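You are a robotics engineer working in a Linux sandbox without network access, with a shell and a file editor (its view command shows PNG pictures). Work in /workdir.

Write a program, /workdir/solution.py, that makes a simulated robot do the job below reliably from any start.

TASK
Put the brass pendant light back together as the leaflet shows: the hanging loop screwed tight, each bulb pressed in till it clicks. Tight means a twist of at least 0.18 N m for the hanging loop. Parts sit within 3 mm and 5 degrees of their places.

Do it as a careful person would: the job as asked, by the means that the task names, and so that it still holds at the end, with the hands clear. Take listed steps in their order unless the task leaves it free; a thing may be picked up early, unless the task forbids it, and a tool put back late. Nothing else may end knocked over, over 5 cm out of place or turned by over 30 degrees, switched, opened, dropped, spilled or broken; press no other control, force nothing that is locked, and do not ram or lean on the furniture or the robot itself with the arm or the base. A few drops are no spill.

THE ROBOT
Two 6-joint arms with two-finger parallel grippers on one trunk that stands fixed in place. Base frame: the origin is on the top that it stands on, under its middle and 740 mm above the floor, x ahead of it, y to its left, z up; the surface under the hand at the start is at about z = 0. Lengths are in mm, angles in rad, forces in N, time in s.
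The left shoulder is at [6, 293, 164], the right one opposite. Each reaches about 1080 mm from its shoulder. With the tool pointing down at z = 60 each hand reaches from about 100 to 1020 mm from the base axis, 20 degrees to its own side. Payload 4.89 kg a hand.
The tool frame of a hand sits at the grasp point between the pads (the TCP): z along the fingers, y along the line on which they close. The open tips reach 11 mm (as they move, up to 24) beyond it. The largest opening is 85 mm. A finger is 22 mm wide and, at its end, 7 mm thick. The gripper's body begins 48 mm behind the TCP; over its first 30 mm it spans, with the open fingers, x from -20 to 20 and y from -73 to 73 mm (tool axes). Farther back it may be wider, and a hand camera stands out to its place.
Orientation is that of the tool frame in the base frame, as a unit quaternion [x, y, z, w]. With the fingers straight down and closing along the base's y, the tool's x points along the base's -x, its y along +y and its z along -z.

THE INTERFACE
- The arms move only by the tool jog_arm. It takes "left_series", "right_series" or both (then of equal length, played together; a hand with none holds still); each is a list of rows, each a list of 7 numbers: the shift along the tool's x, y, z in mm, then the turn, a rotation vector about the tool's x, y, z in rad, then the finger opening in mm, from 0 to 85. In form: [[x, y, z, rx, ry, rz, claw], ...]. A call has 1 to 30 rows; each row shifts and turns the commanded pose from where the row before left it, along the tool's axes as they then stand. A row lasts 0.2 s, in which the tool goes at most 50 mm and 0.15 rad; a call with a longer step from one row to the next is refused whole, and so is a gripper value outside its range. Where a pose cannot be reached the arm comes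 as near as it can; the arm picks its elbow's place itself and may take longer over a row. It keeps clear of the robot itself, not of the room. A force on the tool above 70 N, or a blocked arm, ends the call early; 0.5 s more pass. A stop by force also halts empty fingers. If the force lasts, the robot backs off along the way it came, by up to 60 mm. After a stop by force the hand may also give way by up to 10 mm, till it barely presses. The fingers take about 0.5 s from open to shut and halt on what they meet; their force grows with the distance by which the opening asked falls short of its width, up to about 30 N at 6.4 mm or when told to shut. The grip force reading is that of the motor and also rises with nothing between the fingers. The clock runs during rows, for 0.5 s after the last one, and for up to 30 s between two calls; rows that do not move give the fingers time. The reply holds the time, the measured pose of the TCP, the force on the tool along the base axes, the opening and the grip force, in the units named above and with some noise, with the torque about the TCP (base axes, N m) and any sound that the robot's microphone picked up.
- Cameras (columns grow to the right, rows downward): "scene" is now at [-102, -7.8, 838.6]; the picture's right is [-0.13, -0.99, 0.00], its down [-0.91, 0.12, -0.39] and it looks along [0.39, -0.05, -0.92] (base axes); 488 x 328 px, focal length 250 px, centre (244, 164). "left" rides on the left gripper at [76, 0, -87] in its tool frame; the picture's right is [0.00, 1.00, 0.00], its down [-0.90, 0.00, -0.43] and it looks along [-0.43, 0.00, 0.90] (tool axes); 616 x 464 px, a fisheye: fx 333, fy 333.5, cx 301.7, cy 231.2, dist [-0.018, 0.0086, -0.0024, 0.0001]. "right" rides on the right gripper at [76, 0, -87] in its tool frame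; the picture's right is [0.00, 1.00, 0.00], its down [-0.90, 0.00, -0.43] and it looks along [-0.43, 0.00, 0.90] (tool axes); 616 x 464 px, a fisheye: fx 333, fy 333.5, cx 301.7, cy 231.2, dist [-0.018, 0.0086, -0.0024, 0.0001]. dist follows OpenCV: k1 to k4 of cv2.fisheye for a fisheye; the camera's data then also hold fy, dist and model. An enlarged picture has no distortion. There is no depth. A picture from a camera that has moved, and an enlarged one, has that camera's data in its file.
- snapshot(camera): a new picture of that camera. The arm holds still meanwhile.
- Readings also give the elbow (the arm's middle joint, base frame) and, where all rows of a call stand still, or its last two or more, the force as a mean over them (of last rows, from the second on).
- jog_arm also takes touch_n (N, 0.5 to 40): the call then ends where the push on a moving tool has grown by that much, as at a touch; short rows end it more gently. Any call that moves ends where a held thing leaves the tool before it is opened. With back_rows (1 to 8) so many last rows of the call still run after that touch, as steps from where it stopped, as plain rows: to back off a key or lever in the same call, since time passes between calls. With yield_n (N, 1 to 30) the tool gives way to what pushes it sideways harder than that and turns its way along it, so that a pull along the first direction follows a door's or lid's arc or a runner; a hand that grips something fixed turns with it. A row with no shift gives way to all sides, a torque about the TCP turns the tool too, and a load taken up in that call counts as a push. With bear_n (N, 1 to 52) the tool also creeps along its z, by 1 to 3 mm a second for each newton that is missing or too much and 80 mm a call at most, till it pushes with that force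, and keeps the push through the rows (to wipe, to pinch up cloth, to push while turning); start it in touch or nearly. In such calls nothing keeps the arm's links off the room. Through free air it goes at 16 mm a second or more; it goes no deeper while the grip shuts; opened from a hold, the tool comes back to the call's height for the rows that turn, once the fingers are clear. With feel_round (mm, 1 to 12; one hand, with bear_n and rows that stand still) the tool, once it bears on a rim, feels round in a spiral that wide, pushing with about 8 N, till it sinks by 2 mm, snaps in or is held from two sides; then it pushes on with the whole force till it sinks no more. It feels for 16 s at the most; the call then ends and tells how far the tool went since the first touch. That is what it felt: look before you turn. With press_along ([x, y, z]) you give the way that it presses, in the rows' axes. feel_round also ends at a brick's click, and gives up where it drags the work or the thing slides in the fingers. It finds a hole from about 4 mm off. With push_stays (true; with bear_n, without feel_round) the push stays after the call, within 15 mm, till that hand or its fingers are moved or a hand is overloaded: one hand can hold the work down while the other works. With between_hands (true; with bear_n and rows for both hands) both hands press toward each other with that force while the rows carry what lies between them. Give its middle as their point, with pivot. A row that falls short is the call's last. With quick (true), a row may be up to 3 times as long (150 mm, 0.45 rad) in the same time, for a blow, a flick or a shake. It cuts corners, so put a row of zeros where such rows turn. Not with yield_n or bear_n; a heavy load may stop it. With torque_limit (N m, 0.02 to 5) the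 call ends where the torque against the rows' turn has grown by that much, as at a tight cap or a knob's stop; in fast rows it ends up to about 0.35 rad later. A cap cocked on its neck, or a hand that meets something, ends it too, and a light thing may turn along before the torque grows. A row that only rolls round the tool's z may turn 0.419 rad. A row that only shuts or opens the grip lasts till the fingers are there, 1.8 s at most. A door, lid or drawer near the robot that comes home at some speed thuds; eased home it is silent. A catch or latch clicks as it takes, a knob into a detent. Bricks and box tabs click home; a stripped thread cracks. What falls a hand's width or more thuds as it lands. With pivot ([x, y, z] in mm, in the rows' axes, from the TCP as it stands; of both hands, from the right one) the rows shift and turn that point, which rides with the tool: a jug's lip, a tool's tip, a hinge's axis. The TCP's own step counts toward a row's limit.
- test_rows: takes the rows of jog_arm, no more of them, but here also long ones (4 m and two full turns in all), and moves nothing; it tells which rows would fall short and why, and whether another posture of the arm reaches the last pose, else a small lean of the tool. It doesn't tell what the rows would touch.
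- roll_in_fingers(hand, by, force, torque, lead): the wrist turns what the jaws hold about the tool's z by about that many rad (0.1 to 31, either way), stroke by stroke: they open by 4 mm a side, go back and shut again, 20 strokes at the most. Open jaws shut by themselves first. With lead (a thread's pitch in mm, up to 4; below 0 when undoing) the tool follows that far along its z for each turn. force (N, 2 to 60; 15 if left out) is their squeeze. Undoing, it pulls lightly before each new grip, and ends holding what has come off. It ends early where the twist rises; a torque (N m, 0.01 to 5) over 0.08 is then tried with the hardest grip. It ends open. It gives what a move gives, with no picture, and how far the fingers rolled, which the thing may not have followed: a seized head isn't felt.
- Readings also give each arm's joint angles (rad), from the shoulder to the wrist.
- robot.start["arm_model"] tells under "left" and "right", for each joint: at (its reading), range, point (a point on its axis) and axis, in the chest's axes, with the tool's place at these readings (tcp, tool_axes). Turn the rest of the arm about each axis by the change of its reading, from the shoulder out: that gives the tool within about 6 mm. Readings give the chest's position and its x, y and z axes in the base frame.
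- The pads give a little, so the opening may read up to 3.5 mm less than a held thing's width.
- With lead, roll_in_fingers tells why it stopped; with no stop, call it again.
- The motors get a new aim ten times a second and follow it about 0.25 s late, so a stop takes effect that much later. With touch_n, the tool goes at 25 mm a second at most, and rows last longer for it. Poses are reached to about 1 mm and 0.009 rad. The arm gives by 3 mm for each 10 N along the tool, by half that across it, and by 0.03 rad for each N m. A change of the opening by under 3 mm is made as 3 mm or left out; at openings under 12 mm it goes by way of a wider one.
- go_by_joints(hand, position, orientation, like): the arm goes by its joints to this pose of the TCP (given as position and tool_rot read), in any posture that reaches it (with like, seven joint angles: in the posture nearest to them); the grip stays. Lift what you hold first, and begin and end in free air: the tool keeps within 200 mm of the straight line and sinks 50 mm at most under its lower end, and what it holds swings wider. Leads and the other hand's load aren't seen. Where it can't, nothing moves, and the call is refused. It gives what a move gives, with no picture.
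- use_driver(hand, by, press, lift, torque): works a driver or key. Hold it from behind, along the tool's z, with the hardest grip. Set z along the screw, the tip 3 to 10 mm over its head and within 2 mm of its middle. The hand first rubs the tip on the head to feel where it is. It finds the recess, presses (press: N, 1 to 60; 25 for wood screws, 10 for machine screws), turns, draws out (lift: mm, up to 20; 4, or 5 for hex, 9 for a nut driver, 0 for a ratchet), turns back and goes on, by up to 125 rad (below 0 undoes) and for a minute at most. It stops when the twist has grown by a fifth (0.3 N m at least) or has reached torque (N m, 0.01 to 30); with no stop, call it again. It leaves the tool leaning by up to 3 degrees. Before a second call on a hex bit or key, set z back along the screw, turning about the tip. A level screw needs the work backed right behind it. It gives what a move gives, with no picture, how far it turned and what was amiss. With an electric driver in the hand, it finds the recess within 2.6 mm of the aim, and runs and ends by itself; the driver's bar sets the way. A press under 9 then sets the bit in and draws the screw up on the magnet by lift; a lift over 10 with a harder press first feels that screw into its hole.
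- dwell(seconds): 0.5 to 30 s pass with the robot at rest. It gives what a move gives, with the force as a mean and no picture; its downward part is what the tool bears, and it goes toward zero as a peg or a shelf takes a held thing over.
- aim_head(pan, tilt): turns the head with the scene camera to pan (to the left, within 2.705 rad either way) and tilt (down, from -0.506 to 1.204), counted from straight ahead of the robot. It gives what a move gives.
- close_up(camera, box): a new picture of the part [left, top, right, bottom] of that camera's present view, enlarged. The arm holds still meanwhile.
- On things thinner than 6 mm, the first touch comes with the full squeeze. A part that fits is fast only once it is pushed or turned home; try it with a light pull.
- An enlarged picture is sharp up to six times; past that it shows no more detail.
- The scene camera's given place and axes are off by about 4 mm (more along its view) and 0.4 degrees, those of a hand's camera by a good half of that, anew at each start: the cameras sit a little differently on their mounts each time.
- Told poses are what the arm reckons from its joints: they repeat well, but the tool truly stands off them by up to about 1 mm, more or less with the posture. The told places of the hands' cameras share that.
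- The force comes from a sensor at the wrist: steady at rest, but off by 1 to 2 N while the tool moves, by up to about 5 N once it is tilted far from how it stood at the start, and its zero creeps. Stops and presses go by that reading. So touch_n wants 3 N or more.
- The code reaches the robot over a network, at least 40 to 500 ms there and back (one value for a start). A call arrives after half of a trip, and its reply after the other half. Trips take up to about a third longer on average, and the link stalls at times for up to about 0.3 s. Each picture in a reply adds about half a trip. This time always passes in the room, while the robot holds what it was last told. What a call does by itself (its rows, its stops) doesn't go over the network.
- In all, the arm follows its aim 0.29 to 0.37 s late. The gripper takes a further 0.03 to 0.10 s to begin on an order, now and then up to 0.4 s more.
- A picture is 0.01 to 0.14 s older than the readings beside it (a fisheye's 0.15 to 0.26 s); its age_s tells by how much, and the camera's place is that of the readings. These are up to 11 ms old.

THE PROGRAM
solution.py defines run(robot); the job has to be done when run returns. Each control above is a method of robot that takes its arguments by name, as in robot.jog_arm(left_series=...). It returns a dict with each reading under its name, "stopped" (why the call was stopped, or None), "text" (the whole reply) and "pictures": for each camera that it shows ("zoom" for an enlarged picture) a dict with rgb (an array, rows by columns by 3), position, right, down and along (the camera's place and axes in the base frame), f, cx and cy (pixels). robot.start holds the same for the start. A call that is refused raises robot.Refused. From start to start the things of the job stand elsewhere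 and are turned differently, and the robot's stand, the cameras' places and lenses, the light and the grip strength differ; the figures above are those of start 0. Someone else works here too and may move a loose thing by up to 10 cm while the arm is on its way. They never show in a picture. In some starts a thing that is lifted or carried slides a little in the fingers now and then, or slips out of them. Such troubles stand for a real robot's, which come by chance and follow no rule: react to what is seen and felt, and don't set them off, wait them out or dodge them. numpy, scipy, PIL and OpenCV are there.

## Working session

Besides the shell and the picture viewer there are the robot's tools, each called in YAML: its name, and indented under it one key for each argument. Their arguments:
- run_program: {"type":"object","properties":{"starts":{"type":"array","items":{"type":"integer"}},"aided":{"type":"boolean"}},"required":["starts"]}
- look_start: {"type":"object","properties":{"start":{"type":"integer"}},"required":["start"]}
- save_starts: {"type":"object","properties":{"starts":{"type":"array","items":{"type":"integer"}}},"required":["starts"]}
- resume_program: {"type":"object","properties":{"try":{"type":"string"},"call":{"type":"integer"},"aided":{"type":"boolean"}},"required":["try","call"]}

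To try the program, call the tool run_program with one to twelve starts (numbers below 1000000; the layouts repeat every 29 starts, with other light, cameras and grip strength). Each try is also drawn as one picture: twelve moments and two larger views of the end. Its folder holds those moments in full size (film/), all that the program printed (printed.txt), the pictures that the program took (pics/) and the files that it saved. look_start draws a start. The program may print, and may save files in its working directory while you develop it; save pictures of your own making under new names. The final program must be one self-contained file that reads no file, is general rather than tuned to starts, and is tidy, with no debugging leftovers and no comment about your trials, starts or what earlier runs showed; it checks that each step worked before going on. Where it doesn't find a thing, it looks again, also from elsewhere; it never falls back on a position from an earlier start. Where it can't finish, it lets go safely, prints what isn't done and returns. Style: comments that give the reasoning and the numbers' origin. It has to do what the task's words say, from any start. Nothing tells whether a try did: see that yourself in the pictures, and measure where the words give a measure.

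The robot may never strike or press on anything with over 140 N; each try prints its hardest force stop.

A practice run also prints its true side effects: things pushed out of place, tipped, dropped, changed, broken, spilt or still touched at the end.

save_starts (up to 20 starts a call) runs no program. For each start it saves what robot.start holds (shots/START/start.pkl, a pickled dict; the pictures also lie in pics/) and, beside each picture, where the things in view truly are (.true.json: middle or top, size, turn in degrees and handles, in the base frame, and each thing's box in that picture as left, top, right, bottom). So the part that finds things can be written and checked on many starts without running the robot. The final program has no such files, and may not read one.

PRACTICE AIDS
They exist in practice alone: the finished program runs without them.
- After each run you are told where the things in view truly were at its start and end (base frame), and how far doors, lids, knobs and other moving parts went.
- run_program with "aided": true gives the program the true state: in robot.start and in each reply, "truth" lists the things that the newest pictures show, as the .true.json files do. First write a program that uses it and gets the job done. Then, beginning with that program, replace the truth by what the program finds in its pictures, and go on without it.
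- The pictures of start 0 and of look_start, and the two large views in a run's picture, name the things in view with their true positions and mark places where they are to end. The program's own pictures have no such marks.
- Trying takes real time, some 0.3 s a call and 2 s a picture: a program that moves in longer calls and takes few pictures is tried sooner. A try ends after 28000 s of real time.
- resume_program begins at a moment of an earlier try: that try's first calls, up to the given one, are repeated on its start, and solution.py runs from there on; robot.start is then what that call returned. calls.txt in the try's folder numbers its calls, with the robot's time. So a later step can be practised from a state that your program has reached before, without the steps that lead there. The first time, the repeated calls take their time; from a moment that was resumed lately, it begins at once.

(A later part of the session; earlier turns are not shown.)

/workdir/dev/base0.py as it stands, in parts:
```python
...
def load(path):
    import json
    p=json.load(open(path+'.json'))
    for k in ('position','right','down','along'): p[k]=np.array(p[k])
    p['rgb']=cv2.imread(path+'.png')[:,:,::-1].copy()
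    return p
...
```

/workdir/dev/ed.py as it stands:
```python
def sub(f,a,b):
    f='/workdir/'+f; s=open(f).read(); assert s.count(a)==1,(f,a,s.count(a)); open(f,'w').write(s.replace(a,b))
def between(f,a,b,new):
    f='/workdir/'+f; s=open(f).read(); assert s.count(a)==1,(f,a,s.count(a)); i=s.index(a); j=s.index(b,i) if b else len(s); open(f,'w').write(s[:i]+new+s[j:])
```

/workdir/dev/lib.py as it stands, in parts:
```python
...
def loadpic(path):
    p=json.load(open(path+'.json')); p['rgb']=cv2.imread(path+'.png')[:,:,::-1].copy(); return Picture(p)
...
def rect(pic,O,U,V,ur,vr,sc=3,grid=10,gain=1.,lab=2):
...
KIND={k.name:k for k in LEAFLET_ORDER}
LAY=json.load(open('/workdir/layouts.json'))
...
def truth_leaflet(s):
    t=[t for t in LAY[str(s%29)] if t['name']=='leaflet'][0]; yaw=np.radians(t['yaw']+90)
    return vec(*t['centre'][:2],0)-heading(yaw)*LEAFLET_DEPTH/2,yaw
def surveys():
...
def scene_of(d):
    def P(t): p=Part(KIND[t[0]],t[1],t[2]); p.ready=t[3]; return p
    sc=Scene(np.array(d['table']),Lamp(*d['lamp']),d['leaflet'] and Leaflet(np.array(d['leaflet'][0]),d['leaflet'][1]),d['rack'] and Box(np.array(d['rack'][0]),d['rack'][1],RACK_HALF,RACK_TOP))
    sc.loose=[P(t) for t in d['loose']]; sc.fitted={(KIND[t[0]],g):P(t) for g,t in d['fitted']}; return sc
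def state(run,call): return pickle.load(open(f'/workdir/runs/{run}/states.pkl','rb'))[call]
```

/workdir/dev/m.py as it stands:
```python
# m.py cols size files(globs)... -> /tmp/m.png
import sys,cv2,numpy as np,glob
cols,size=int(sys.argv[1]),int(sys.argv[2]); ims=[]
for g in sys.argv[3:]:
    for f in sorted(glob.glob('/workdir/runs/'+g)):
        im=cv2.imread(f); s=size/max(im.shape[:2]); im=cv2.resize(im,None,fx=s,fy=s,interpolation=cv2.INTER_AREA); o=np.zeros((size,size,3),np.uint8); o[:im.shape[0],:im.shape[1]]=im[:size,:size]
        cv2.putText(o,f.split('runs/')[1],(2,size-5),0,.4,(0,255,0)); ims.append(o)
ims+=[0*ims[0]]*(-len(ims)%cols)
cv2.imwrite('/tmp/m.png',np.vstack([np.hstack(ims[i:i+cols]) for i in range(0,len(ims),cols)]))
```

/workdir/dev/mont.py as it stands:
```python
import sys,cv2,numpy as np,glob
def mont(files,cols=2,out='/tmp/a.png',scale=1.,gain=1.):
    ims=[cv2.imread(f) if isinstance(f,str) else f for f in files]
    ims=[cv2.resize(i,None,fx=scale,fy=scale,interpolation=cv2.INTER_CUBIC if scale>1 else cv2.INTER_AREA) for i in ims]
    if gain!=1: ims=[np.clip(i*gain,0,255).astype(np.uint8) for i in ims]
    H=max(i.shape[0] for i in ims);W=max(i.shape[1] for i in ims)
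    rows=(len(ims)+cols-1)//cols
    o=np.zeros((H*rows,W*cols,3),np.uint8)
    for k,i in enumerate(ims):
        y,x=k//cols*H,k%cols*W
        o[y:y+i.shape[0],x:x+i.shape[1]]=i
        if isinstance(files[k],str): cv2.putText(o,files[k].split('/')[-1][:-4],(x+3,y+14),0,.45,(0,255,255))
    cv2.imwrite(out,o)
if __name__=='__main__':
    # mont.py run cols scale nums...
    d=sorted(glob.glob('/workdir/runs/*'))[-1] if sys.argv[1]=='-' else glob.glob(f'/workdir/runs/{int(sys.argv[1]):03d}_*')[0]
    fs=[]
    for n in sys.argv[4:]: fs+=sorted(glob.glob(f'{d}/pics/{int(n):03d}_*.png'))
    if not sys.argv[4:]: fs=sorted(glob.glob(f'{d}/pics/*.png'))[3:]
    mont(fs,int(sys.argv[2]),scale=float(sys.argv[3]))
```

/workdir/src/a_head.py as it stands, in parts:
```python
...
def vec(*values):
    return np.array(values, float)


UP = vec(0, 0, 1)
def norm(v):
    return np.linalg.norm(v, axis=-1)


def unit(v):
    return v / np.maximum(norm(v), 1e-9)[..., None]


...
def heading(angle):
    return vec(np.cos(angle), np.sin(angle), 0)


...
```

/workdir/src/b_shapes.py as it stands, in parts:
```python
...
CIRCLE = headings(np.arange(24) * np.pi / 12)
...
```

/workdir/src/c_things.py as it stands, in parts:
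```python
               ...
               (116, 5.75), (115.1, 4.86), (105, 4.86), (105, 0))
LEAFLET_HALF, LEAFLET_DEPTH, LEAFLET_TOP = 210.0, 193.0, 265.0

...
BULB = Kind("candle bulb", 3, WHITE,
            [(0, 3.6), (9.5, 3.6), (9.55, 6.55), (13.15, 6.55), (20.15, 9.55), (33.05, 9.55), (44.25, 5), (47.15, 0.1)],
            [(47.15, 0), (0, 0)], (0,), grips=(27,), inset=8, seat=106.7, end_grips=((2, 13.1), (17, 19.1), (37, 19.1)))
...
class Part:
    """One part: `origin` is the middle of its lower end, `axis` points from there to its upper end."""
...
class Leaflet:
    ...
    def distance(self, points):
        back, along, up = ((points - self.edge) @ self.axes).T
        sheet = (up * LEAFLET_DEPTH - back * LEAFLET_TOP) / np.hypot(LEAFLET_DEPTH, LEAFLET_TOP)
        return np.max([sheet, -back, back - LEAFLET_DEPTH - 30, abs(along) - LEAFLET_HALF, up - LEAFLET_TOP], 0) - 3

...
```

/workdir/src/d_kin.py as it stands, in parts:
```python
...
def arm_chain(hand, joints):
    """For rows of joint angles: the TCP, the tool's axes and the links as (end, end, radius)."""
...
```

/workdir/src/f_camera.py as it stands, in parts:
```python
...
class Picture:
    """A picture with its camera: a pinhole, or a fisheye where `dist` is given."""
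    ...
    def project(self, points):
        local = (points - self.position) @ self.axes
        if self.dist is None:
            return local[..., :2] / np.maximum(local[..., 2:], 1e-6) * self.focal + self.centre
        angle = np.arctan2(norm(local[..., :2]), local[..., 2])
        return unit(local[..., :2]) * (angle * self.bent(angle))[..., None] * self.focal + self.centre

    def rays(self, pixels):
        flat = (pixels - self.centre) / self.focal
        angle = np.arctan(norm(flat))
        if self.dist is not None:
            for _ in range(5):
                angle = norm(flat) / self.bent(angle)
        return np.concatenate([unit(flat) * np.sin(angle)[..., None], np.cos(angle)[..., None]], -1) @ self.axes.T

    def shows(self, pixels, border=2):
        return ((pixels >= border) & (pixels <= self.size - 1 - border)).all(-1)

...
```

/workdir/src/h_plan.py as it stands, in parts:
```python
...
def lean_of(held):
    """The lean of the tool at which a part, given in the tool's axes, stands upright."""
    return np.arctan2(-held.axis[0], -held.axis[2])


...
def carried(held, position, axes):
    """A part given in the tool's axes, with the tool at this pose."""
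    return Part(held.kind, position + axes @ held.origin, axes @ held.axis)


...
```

resume_program:
  try: "021_start11"
  call: 131

```text
start 11: the program ran to its end; ended at 240 s after 5 calls; force stops 0; side effects: ch loop is still touched; picture: runs/023_start11/film.png
truly, at the start (base frame, mm): amber glass dish middle [304.0, 42.0, 7.0], turned -57.0 degrees; candle sleeve middle [454.0, -273.0, 22.0], turned 76.0 degrees; frosted glass shade middle [529.0, -290.0, 50.0], turned 14.0 degrees; amber glass dish middle [167.0, 53.0, 7.0], turned -117.0 degrees; candle sleeve middle [338.0, 248.0, 22.0], turned -133.0 degrees; frosted glass shade middle [336.0, -256.0, 50.0], turned -21.0 degrees; amber glass dish middle [182.0, 233.0, 7.0], turned 157.0 degrees; candle sleeve middle [288.0, 149.0, 22.0], turned -129.0 degrees; frosted glass shade middle [468.0, -426.0, 50.0], turned 144.0 degrees; blue glass column middle [404.0, 74.0, 35.0], turned 150.0 degrees; brass collar middle [420.0, 144.0, 10.0], turned -44.0 degrees; candle bulb middle [449.0, -335.0, 10.0], turned 51.0 degrees; candle bulb middle [221.0, -184.0, 10.0], turned 49.0 degrees; candle bulb middle [351.0, -365.0, 10.0], turned -5.0 degrees; hanging loop middle [150.0, -179.0, 9.0], turned -78.0 degrees; leaflet middle [599.0, 170.0, 133.0], turned -90.0 degrees
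truly, at the end (base frame, mm): amber glass dish middle [304.0, 42.0, 7.0], turned -57.0 degrees; candle sleeve middle [454.0, -273.0, 22.0], turned 76.0 degrees; frosted glass shade middle [529.0, -290.0, 50.0], turned 14.0 degrees; amber glass dish middle [167.0, 53.0, 7.0], turned -117.0 degrees; candle sleeve middle [338.0, 248.0, 22.0], turned -133.0 degrees; frosted glass shade middle [336.0, -256.0, 50.0], turned -21.0 degrees; amber glass dish middle [182.0, 233.0, 7.0], turned 157.0 degrees; candle sleeve middle [288.0, 149.0, 22.0], turned -129.0 degrees; frosted glass shade middle [468.0, -426.0, 50.0], turned 144.0 degrees; blue glass column middle [300.0, -130.0, 97.0], turned 120.0 degrees; brass collar middle [300.0, -130.0, 142.0], turned -89.0 degrees; candle bulb middle [449.0, -335.0, 10.0], turned 51.0 degrees; candle bulb middle [351.0, -365.0, 10.0], turned -5.0 degrees; hanging loop middle [300.0, -130.0, 183.0], turned -31.0 degrees; bulb rack middle [230.0, -385.0, 7.0], turned -90.0 degrees; leaflet middle [602.0, 169.0, 133.0], turned -89.0 degrees
```

```bash
cd /workdir/runs; grep -v "^left\|^chest\|^head" 023*/log.txt | cut -c1-250; python3 ../dev/m.py 2 600 $(ls 023*/pics/*.png | tail -4)
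```

```text
   2    0.0 time_s: 235.4
right_position: [308.9, -114.4, 161.2]
right_tool_rot: [0.296, -0.513, 0.404, 0.697]
right_contact_force: [-4.2, 1.8, 0.4]
right_moment: [-0.07, 0.28, 0.75]
right_width: 26.1
right_grasp_force: 26.7
right_joint angles: [0.73, 0.902, 0.0, 1.342, 0.353, 1.874, 0.101]
right_elbow: [304.0, -193.0, 428.0]
right joints allow a turn about the tool's z of: [2.967, -3.142]
the right forearm leant on something, up to 6 N
stopped in row 12 (right hand): the force on the tool changed by as much as was asked; the commanded pose now lies on the row's line, as far along as the tool got
   5  239.2 FINAL []
   5  239.2 END cpu 1
```

View /tmp/m.png

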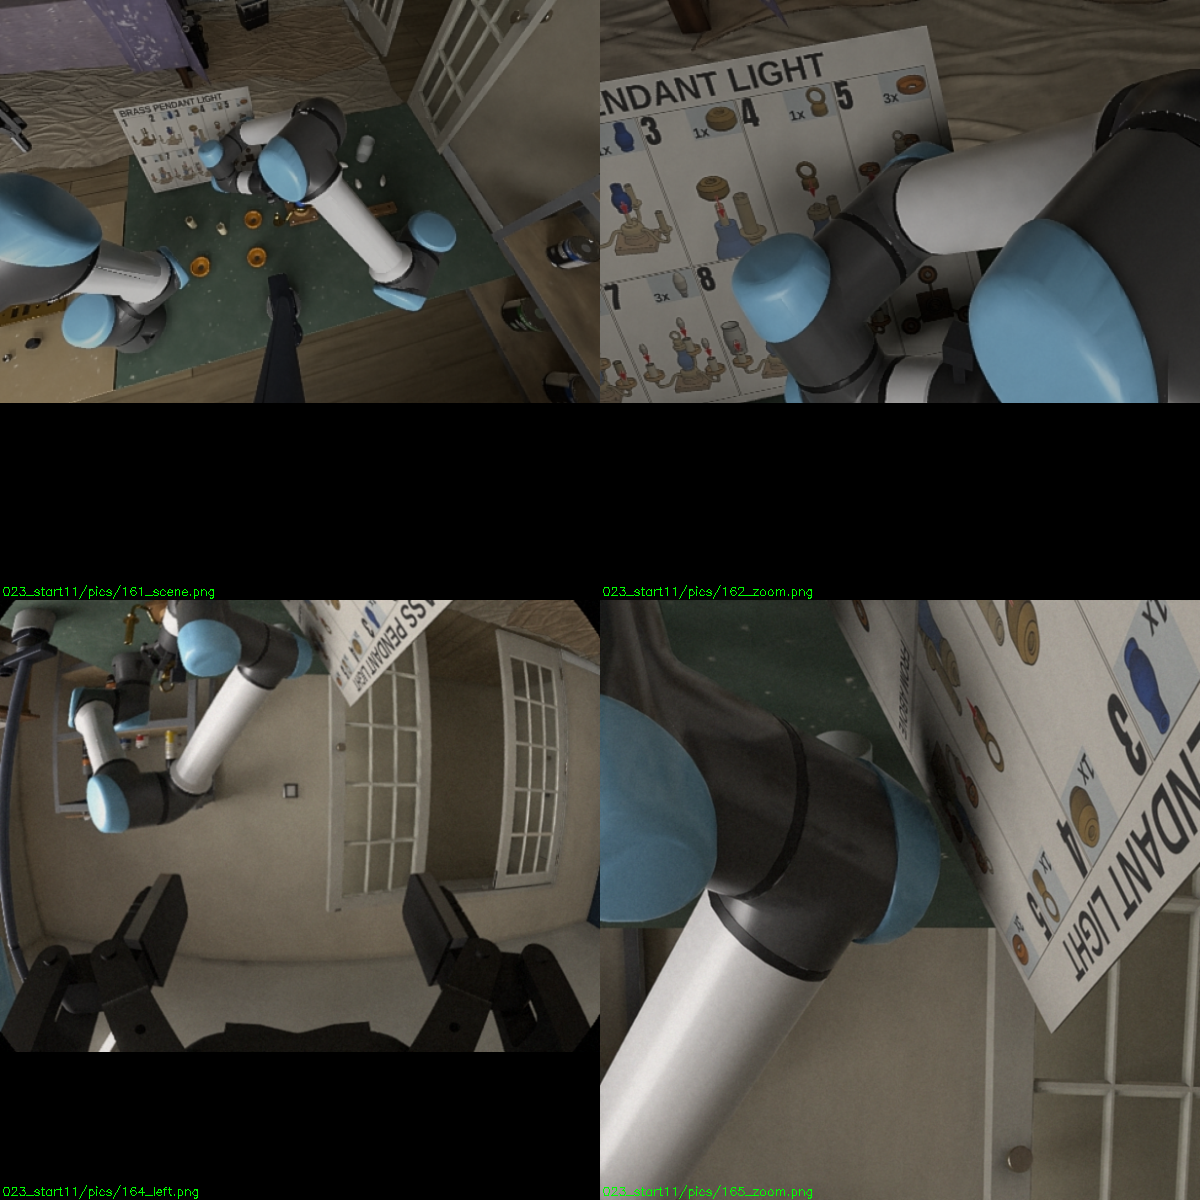

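```bash
cd /workdir/dev; cat > c8.py <<'EOF'
from lib import *
sc=scene_of(state('021_start11',112)); print(sc.leaflet.edge,np.degrees(np.arctan2(*sc.leaflet.axes[1::-1,0])),truth_leaflet(11))
q=vec(0.73, 0.902, 1.342, 0.353, 1.874, 0.101); ims=[]
for n in('165_zoom','162_zoom'):
    p=loadpic('../runs/023_start11/pics/'+n); im=p.rgb[:,:,::-1].astype(np.uint8).copy()
    for a,b,r in arm_chain('right',q)[2][4:]:
        for c in (a[0],b[0]):
            v=unit(c-p.position); u=unit(np.cross(v,UP)); w=np.cross(u,v)
            cv2.polylines(im,[p.project(c+r*(np.outer(CIRCLE[:,0],u)+np.outer(CIRCLE[:,1],w))).astype(np.int32)],True,(0,0,255),1)
    L=sc.leaflet; P=np.array([(0,-210,0),(193,-210,265),(193,210,265),(0,210,0)])@L.axes.T+L.edge
    for a,b in zip(P,np.roll(P,-1,0)):
        px=p.project(np.linspace(a,b,40)); px=px[p.shows(px)]
        for u,v in px: cv2.circle(im,(int(u),int(v)),2,(0,255,0),-1)
    ims.append(im)
mont(ims,2,out='/tmp/m.png',scale=.8,gain=1.4)
for d in sorted(glob.glob('../runs/021_*'))+sorted(glob.glob('../runs/019_*')):
    st=pickle.load(open(d+'/states.pkl','rb')); e=st[min(st)]['leaflet']; t=truth_leaflet(int(d.split('start')[1])); print(d[-8:],np.array(e[0])-t[0],np.degrees(e[1]-t[1]).round(1))
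EOF
python3 c8.py
```

```text
[500.83 174.83   0.  ] 0.4400315866604723 (array([502.5, 170. ,   0. ]), np.float64(0.0))
_start10 [0.   3.17 0.  ] 0.0
_start11 [-1.67  4.83  0.  ] 0.4
_start13 [-0.33 -5.5   0.  ] 0.6
_start15 [ 1.53 -1.45  0.  ] -0.2
_start16 [-0.33 -0.83  0.  ] 0.0
_start22 [-2.73 -5.87  0.  ] 0.9
_start23 [-2.39 19.87  0.  ] -0.3
1_start9 [-0.52 -6.26  0.  ] 0.4
_start23 [-2.39 21.53  0.  ] -0.3
9_start3 [-2.01  0.85  0.  ] -0.4
9_start8 [-3.33 20.83  0.  ] 0.0
9_start9 [-0.52 -4.6   0.  ] -0.1
```

View /tmp/m.png

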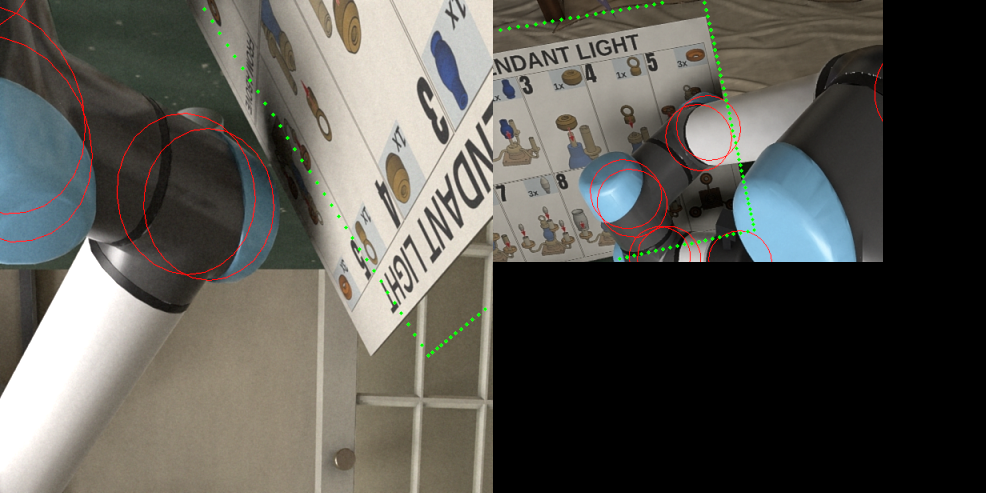

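```bash
cd /workdir/dev; python3 - <<'EOF'
from lib import *
def tri(obs):
    A=np.zeros((3,3)); b=np.zeros(3)
    for p,px in obs:
        r=p.rays(np.array(px,float)); M=np.eye(3)-np.outer(r,r); A+=M; b+=M@p.position
    return np.linalg.solve(A,b)
a=loadpic('../runs/023_start11/pics/165_zoom'); b=loadpic('../runs/023_start11/pics/162_zoom'); c=loadpic('../runs/023_start11/pics/161_scene')
print(tri([(a,vec(371,355)/.8),(b,vec(212,17)/.8)]))
# lower corners on the table, top left corner at the same height
for p,px,z in ((b,vec(259,230)/.8,0),(c,vec(151,193)*488/600,0),(c,vec(114,105)*488/600,265)):
    r=p.rays(px); print(p.position+r*(z-p.position[2])/r[2])
print([t for t in LAY['11'] if t['name']=='leaflet'])
print({tuple(t['size']) for v in LAY.values() for t in v if t['name']=='leaflet'})
EOF
```

```text
[654.75 -29.37 265.34]
[503.41 -31.36   0.  ]
[508.16 401.18   0.  ]
[672.35 386.11 265.  ]
[{'name': 'leaflet', 'centre': [599.0, 170.0, 133.0], 'size': [420.0, 193.0, 265.0], 'yaw': -90.0, 'tilt': 0, 'foot_top_z': [0.0, 265.0], 'box': [420, 117, 673, 309]}]
{(420.0, 193.0, 265.0)}
```

```bash
cd /workdir/dev; python3 - <<'EOF'
from ed import *
sub('src/c_things.py',"LEAFLET_HALF, LEAFLET_DEPTH, LEAFLET_TOP = 210.0, 193.0, 265.0","LEAFLET_HALF, LEAFLET_DEPTH, LEAFLET_TOP = 210.0, 153.0, 265.0  # an A3 sheet that leans back by 30 degrees")
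sub('src/c_things.py',"back - LEAFLET_DEPTH - 30, abs(along) - LEAFLET_HALF, up - LEAFLET_TOP], 0) - 3","back - LEAFLET_DEPTH - 45, abs(along) - LEAFLET_HALF - 5, up - LEAFLET_TOP], 0) - 3")
sub('dev/lib.py',"heading(yaw)*LEAFLET_DEPTH/2","heading(yaw)*96.5")
EOF
cat >> lib.py <<'EOF'
def heldpic(f):
    d=pickle.load(open(f,'rb')); pos,ax,fo,ce=d['cam']
    p=Picture(dict(rgb=cv2.imdecode(d['jpg'],1),position=pos,right=ax[:,0],down=ax[:,1],along=ax[:,2],f=fo[0],fy=fo[1],cx=ce[0],cy=ce[1]))
    h=Part(KIND[d['held'][0]],*d['held'][1:]); P,A=d['pose']; c=carried(h,P,A).middle
    t=min(d['truth'],key=lambda t:norm(vec(*t['centre'])-c)) if d['truth'] else None
    d['true']=(vec(*t['centre'])-P)@A if t else None
    return p,h,d
EOF
python3 - <<'EOF'
from lib import *
ims=[]
for f in sorted(glob.glob('../runs/021_start*/h*.pkl')):
    if 'start10' in f or 'start15' in f or 'start22' in f: continue
    p,h,d=heldpic(f)
    if h.kind is BULB:
        v=unit(h.middle-p.position); ang=np.degrees(np.arccos(abs(v@h.axis))); print(f[8:],round(np.degrees(lean_of(h))),round(ang),(d['true']-h.middle))
        if ang>70 and len(ims)<3: ims.append(rect(p,h.origin,vec(0,1,0),h.axis,(-13,13),(-3,50),sc=16,grid=2,lab=2))
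mont(ims,3,out='/tmp/m.png')
EOF
```

```text
021_start11/h0062.pkl -120 87 [ 0.7  -0.06  0.12]
021_start11/h0289.pkl -90 53 [ 0.68  0.1  -0.4 ]
021_start11/h0310.pkl -90 53 [ 0.19 -0.24  0.36]
021_start11/h0336.pkl -90 53 [0.42 0.28 0.33]
021_start13/h0076.pkl -105 71 [0.38 0.89 0.36]
021_start13/h0078.pkl -105 71 [-0.21  0.89 -0.1 ]
021_start13/h0301.pkl -90 53 [0.23 0.88 0.51]
021_start13/h0324.pkl -60 26 [-0.13 -0.37 -0.88]
021_start13/h0347.pkl 45 80 [ 0.29 -0.13  0.77]
021_start9/h0342.pkl -60 25 [ 0.66  0.01 -0.86]
021_start9/h0362.pkl -60 26 [ 0.44  0.37 -0.01]
021_start9/h0382.pkl 75 71 [ 0.51  0.02 -0.26]
```

View /tmp/m.png

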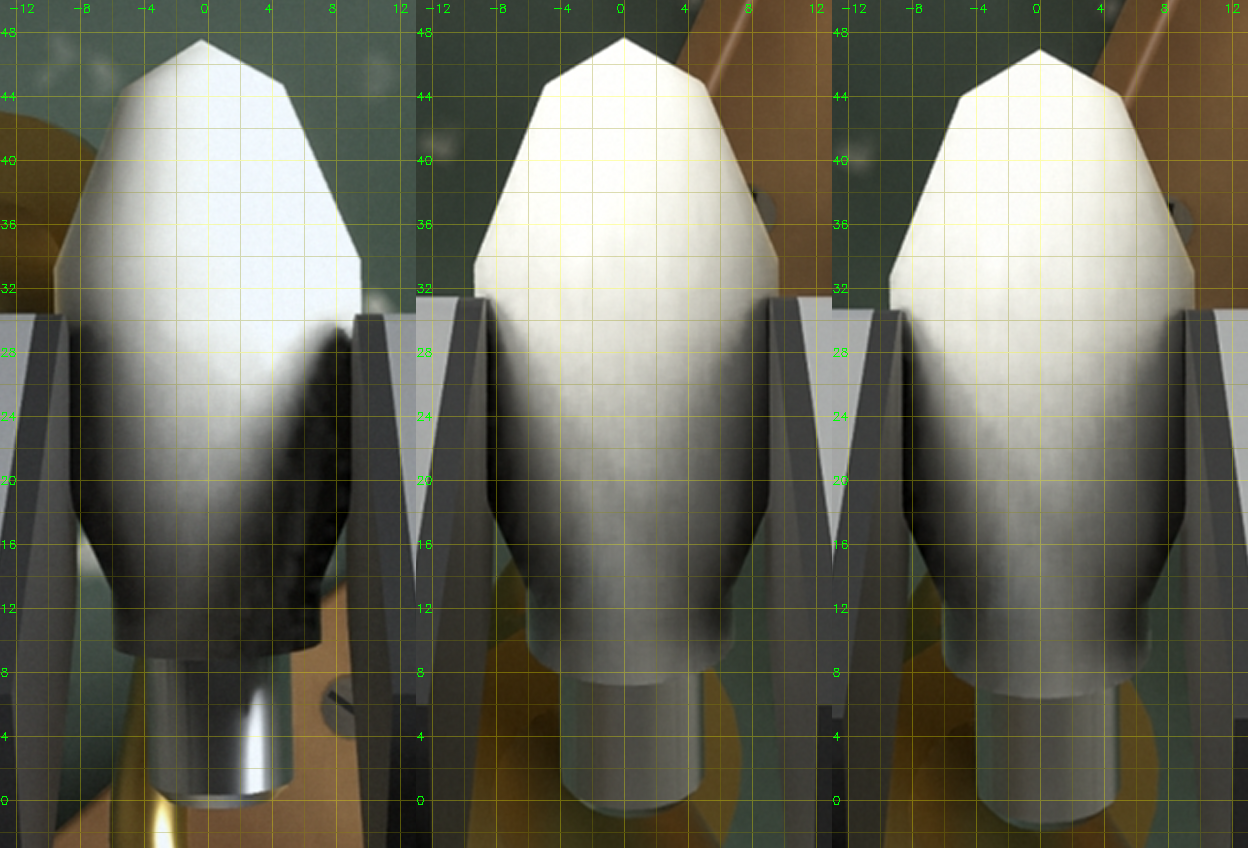

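```bash
cd /workdir; ls; wc -l src/*; cat dev/mk.sh; cat src/a_head.py src/b_shapes.py
```

```text
__pycache__
dev
lamps.json
layouts.json
pics
runs
shots
solution.py
src
start0
    65 src/a_head.py
   119 src/b_shapes.py
   199 src/c_things.py
   279 src/d_kin.py
   113 src/e_arm.py
   185 src/f_camera.py
   231 src/g_find.py
    90 src/g_fit.py
   403 src/h_plan.py
   228 src/i_eyes.py
   346 src/j_job.py
  2258 total
#!/bin/bash
# mk.sh [dev files]: src + dev files -> solution.py
cd /workdir/dev; cat /workdir/src/[a-x]_*.py "$@" > /workdir/solution.py; python3 -m py_compile /workdir/solution.py; date
"""Put the brass pendant light back together, in the order of its leaflet:
column, collar and hanging loop on the centre rod, then dishes, sleeves, bulbs and shades on the arms.

Lengths are in mm, angles in rad, forces in N; places are in the robot's base frame.
"""
import contextlib
import copy
import itertools
import re

import cv2
import numpy as np
from scipy.ndimage import gaussian_filter1d, map_coordinates
from scipy.optimize import least_squares
from scipy.spatial.transform import Rotation


class Trouble(Exception):
    """A step did not come out as it should; the caller looks again and tries anew."""


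def vec(*values):
    return np.array(values, float)


UP = vec(0, 0, 1)


def norm(v):
    return np.linalg.norm(v, axis=-1)


def unit(v):
    return v / np.maximum(norm(v), 1e-9)[..., None]


def turn(rotation_vector):
    return Rotation.from_rotvec(rotation_vector).as_matrix()


def turn_between(first, second):
    """The rotation vector, in the axes of `first`, that leads to `second`."""
    return Rotation.from_matrix(first.T @ second).as_rotvec()


def heading(angle):
    return vec(np.cos(angle), np.sin(angle), 0)


def headings(angles):
    return np.stack([np.cos(angles), np.sin(angles), 0 * angles], -1)


def tool_axes(yaw, lean=0.0):
    """Fingers down, the camera on the side opposite to `yaw`; `lean` swings the fingers toward `yaw`."""
    return turn(yaw * UP) @ turn(vec(0, -lean, 0)) @ np.diag([-1.0, 1.0, -1.0])


def axes_about(axis):
    """Axes with z along `axis` and x as nearly downward as it can be (so y is level)."""
    down = -UP + axis * axis[2]
    x = unit(down) if norm(down) > 1e-6 else vec(1, 0, 0)
    return np.stack([x, np.cross(axis, x), axis], 1)


# ----------------------------------------------------------------------------------------------
# Shapes
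# ----------------------------------------------------------------------------------------------

CIRCLE = headings(np.arange(24) * np.pi / 12)
WIRE_GAP = 1.5  # bodies are painted as closed wires that lie this far apart


def to_capsules(points, capsules):
    """Distance from each point to the nearest of the capsules (end, end, radius)."""
    nearest = np.full(points.shape[:-1], np.inf)
    for start, end, radius in capsules:
        if np.ndim(start) > 1:  # a link that moves along with the rows of points
            start, end = start[:, None], end[:, None]
        along, offset = end - start, points - start
        share = np.clip((offset * along).sum(-1) / np.maximum((along * along).sum(-1), 1e-9), 0, 1)
        nearest = np.minimum(nearest, norm(offset - share[..., None] * along) - radius)
    return nearest


class Solid:
    """A body that is round about its z axis, from the corners (height, radius) of its cut face."""

    CELL, MARGIN = 0.2, 95.0  # the margin is more than the thickest link of an arm needs

    def __init__(self, *corners):
        self.corners = np.array(corners, float)
        self.wires = np.array([height * UP + max(radius - WIRE_GAP / 2, 0) * CIRCLE
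                               for start, end in zip(self.corners, np.roll(self.corners, -1, 0))
                               for height, radius in np.linspace(start, end, int(norm(end - start) / WIRE_GAP) + 1, False)])
        # The distance from the body is kept as a table over height and radius.
        self.low = self.corners[:, 0].min() - self.MARGIN
        cells = np.round((self.corners[:, ::-1] - vec(0, self.low)) / self.CELL).astype(np.int32)
        body = cv2.fillPoly(np.zeros(cells.max(0)[::-1] + int(self.MARGIN / self.CELL), np.uint8), [cells], 1)
        outside, inside = (cv2.distanceTransform(mask, cv2.DIST_L2, cv2.DIST_MASK_PRECISE) for mask in (1 - body, body))
        self.distances = self.CELL * (outside - np.maximum(inside - 1, 0))

    def distance(self, points):
        """How far points lie outside the body, up to MARGIN; below 0 inside."""
        row = np.clip((points[..., 2] - self.low) / self.CELL + 0.5, 0, self.distances.shape[0] - 1)
        column = np.minimum(np.hypot(points[..., 0], points[..., 1]) / self.CELL + 0.5, self.distances.shape[1] - 1)
        return self.distances[row.astype(int), column.astype(int)]

    def edges(self, camera, spacing=1.5):
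        """Points and directions on the creases and on the outline as seen from `camera`, hidden ones too."""
        corners, bearing, away = self.corners, np.arctan2(camera[1], camera[0]), max(norm(camera[:2]), 1e-6)
        sides = np.roll(corners, -1, 0) - corners
        normals = unit(np.stack([-sides[:, 1], sides[:, 0]], 1))
        points, directions = [np.zeros((0, 3))], [np.zeros((0, 3))]
        for (height, radius), side, normal, before in zip(corners, sides, normals, np.roll(normals, 1, 0)):
            if radius > 0:
                angles = np.linspace(0, 2 * np.pi, int(2 * np.pi * radius / spacing), endpoint=False)
                facing = [n[0] * (camera[2] - height) + n[1] * (away * np.cos(angles) - radius) for n in (before, normal)]
                crease = normal @ before < 0.8
                angles = bearing + angles[(facing[0] * facing[1] < 0) | crease & (np.maximum(*facing) > 0)]
                points.append(radius * headings(angles) + height * UP)
                directions.append(headings(angles + np.pi / 2))
            if abs(normal[1]) > 1e-6 and max(radius, radius + side[1]) > 0:
                cosine = (normal[1] * radius + normal[0] * (height - camera[2])) / (normal[1] * away)
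                count = int(norm(side) / spacing + 0.5)
                for sign in (-1, 1) if abs(cosine) < 1 and count else ():
                    out = heading(bearing + sign * np.arccos(cosine))
                    run = side[0] * UP + side[1] * out
                    points.append(radius * out + height * UP + np.outer((np.arange(count) + 0.5) / count, run))
                    directions.append(np.tile(unit(run), (count, 1)))
        return np.vstack(points), np.vstack(directions)


class Ring:
    """The ring of the hanging loop, in the plane of y and z."""

    def __init__(self, height, radius, tube):
        self.middle, self.radius, self.tube = height * UP, radius, tube
        self.wires = np.array([self.middle + vec(x, 0, 0) + (radius + out) * CIRCLE[:, [2, 0, 1]]
                               for x, out, _ in (tube - WIRE_GAP / 2) * CIRCLE[::2]])

    def distance(self, points):
        return np.hypot(norm((points - self.middle)[..., 1:]) - self.radius, points[..., 0]) - self.tube

    def edges(self, camera, spacing=1.5):
        outward = headings(np.arange(0, 2 * np.pi, spacing / self.radius))[:, [2, 0, 1]]
        line, directions = self.middle + self.radius * outward, np.cross(vec(1, 0, 0), outward)
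        aside = self.tube * unit(np.cross(directions, camera - line))
        return np.vstack([line + aside, line - aside]), np.vstack([directions, directions])


class Box:
    """A box that stands on the table."""

    def __init__(self, centre, yaw, half, top):
        self.centre, self.axes, self.half, self.top = centre, turn(yaw * UP), half, top

    def distance(self, points):
        local = (points - self.centre) @ self.axes
        over = np.concatenate([abs(local[:, :2]) - self.half, local[:, 2:] - self.top], 1)
        return norm(np.maximum(over, 0)) + np.minimum(over.max(1), 0)

    def wires(self):
        square, half = np.clip(2 * CIRCLE, -1, 1), self.half - WIRE_GAP / 2
        top = [square * (*(half - inset), 0) + self.top * UP for inset in np.arange(0, half.min(), WIRE_GAP)]
        sides = [square * (*half, 0) + height * UP for height in np.arange(0, self.top, WIRE_GAP)]
        return self.centre + np.array(top + sides) @ self.axes.T


class Placed:
    """Bodies at a place in the room."""

    def __init__(self, bodies, origin, axes=np.eye(3)):
        self.bodies, self.origin, self.axes = bodies, origin, axes

    def distance(self, points):
        found = np.full(len(points), Solid.MARGIN)
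        near = (abs(points[:, 0] - self.origin[0]) < 200) & (abs(points[:, 1] - self.origin[1]) < 200)
        if near.any():
            local = (points[near] - self.origin) @ self.axes
            found[near] = np.min([body.distance(local) for body in self.bodies], 0)
        return found
```

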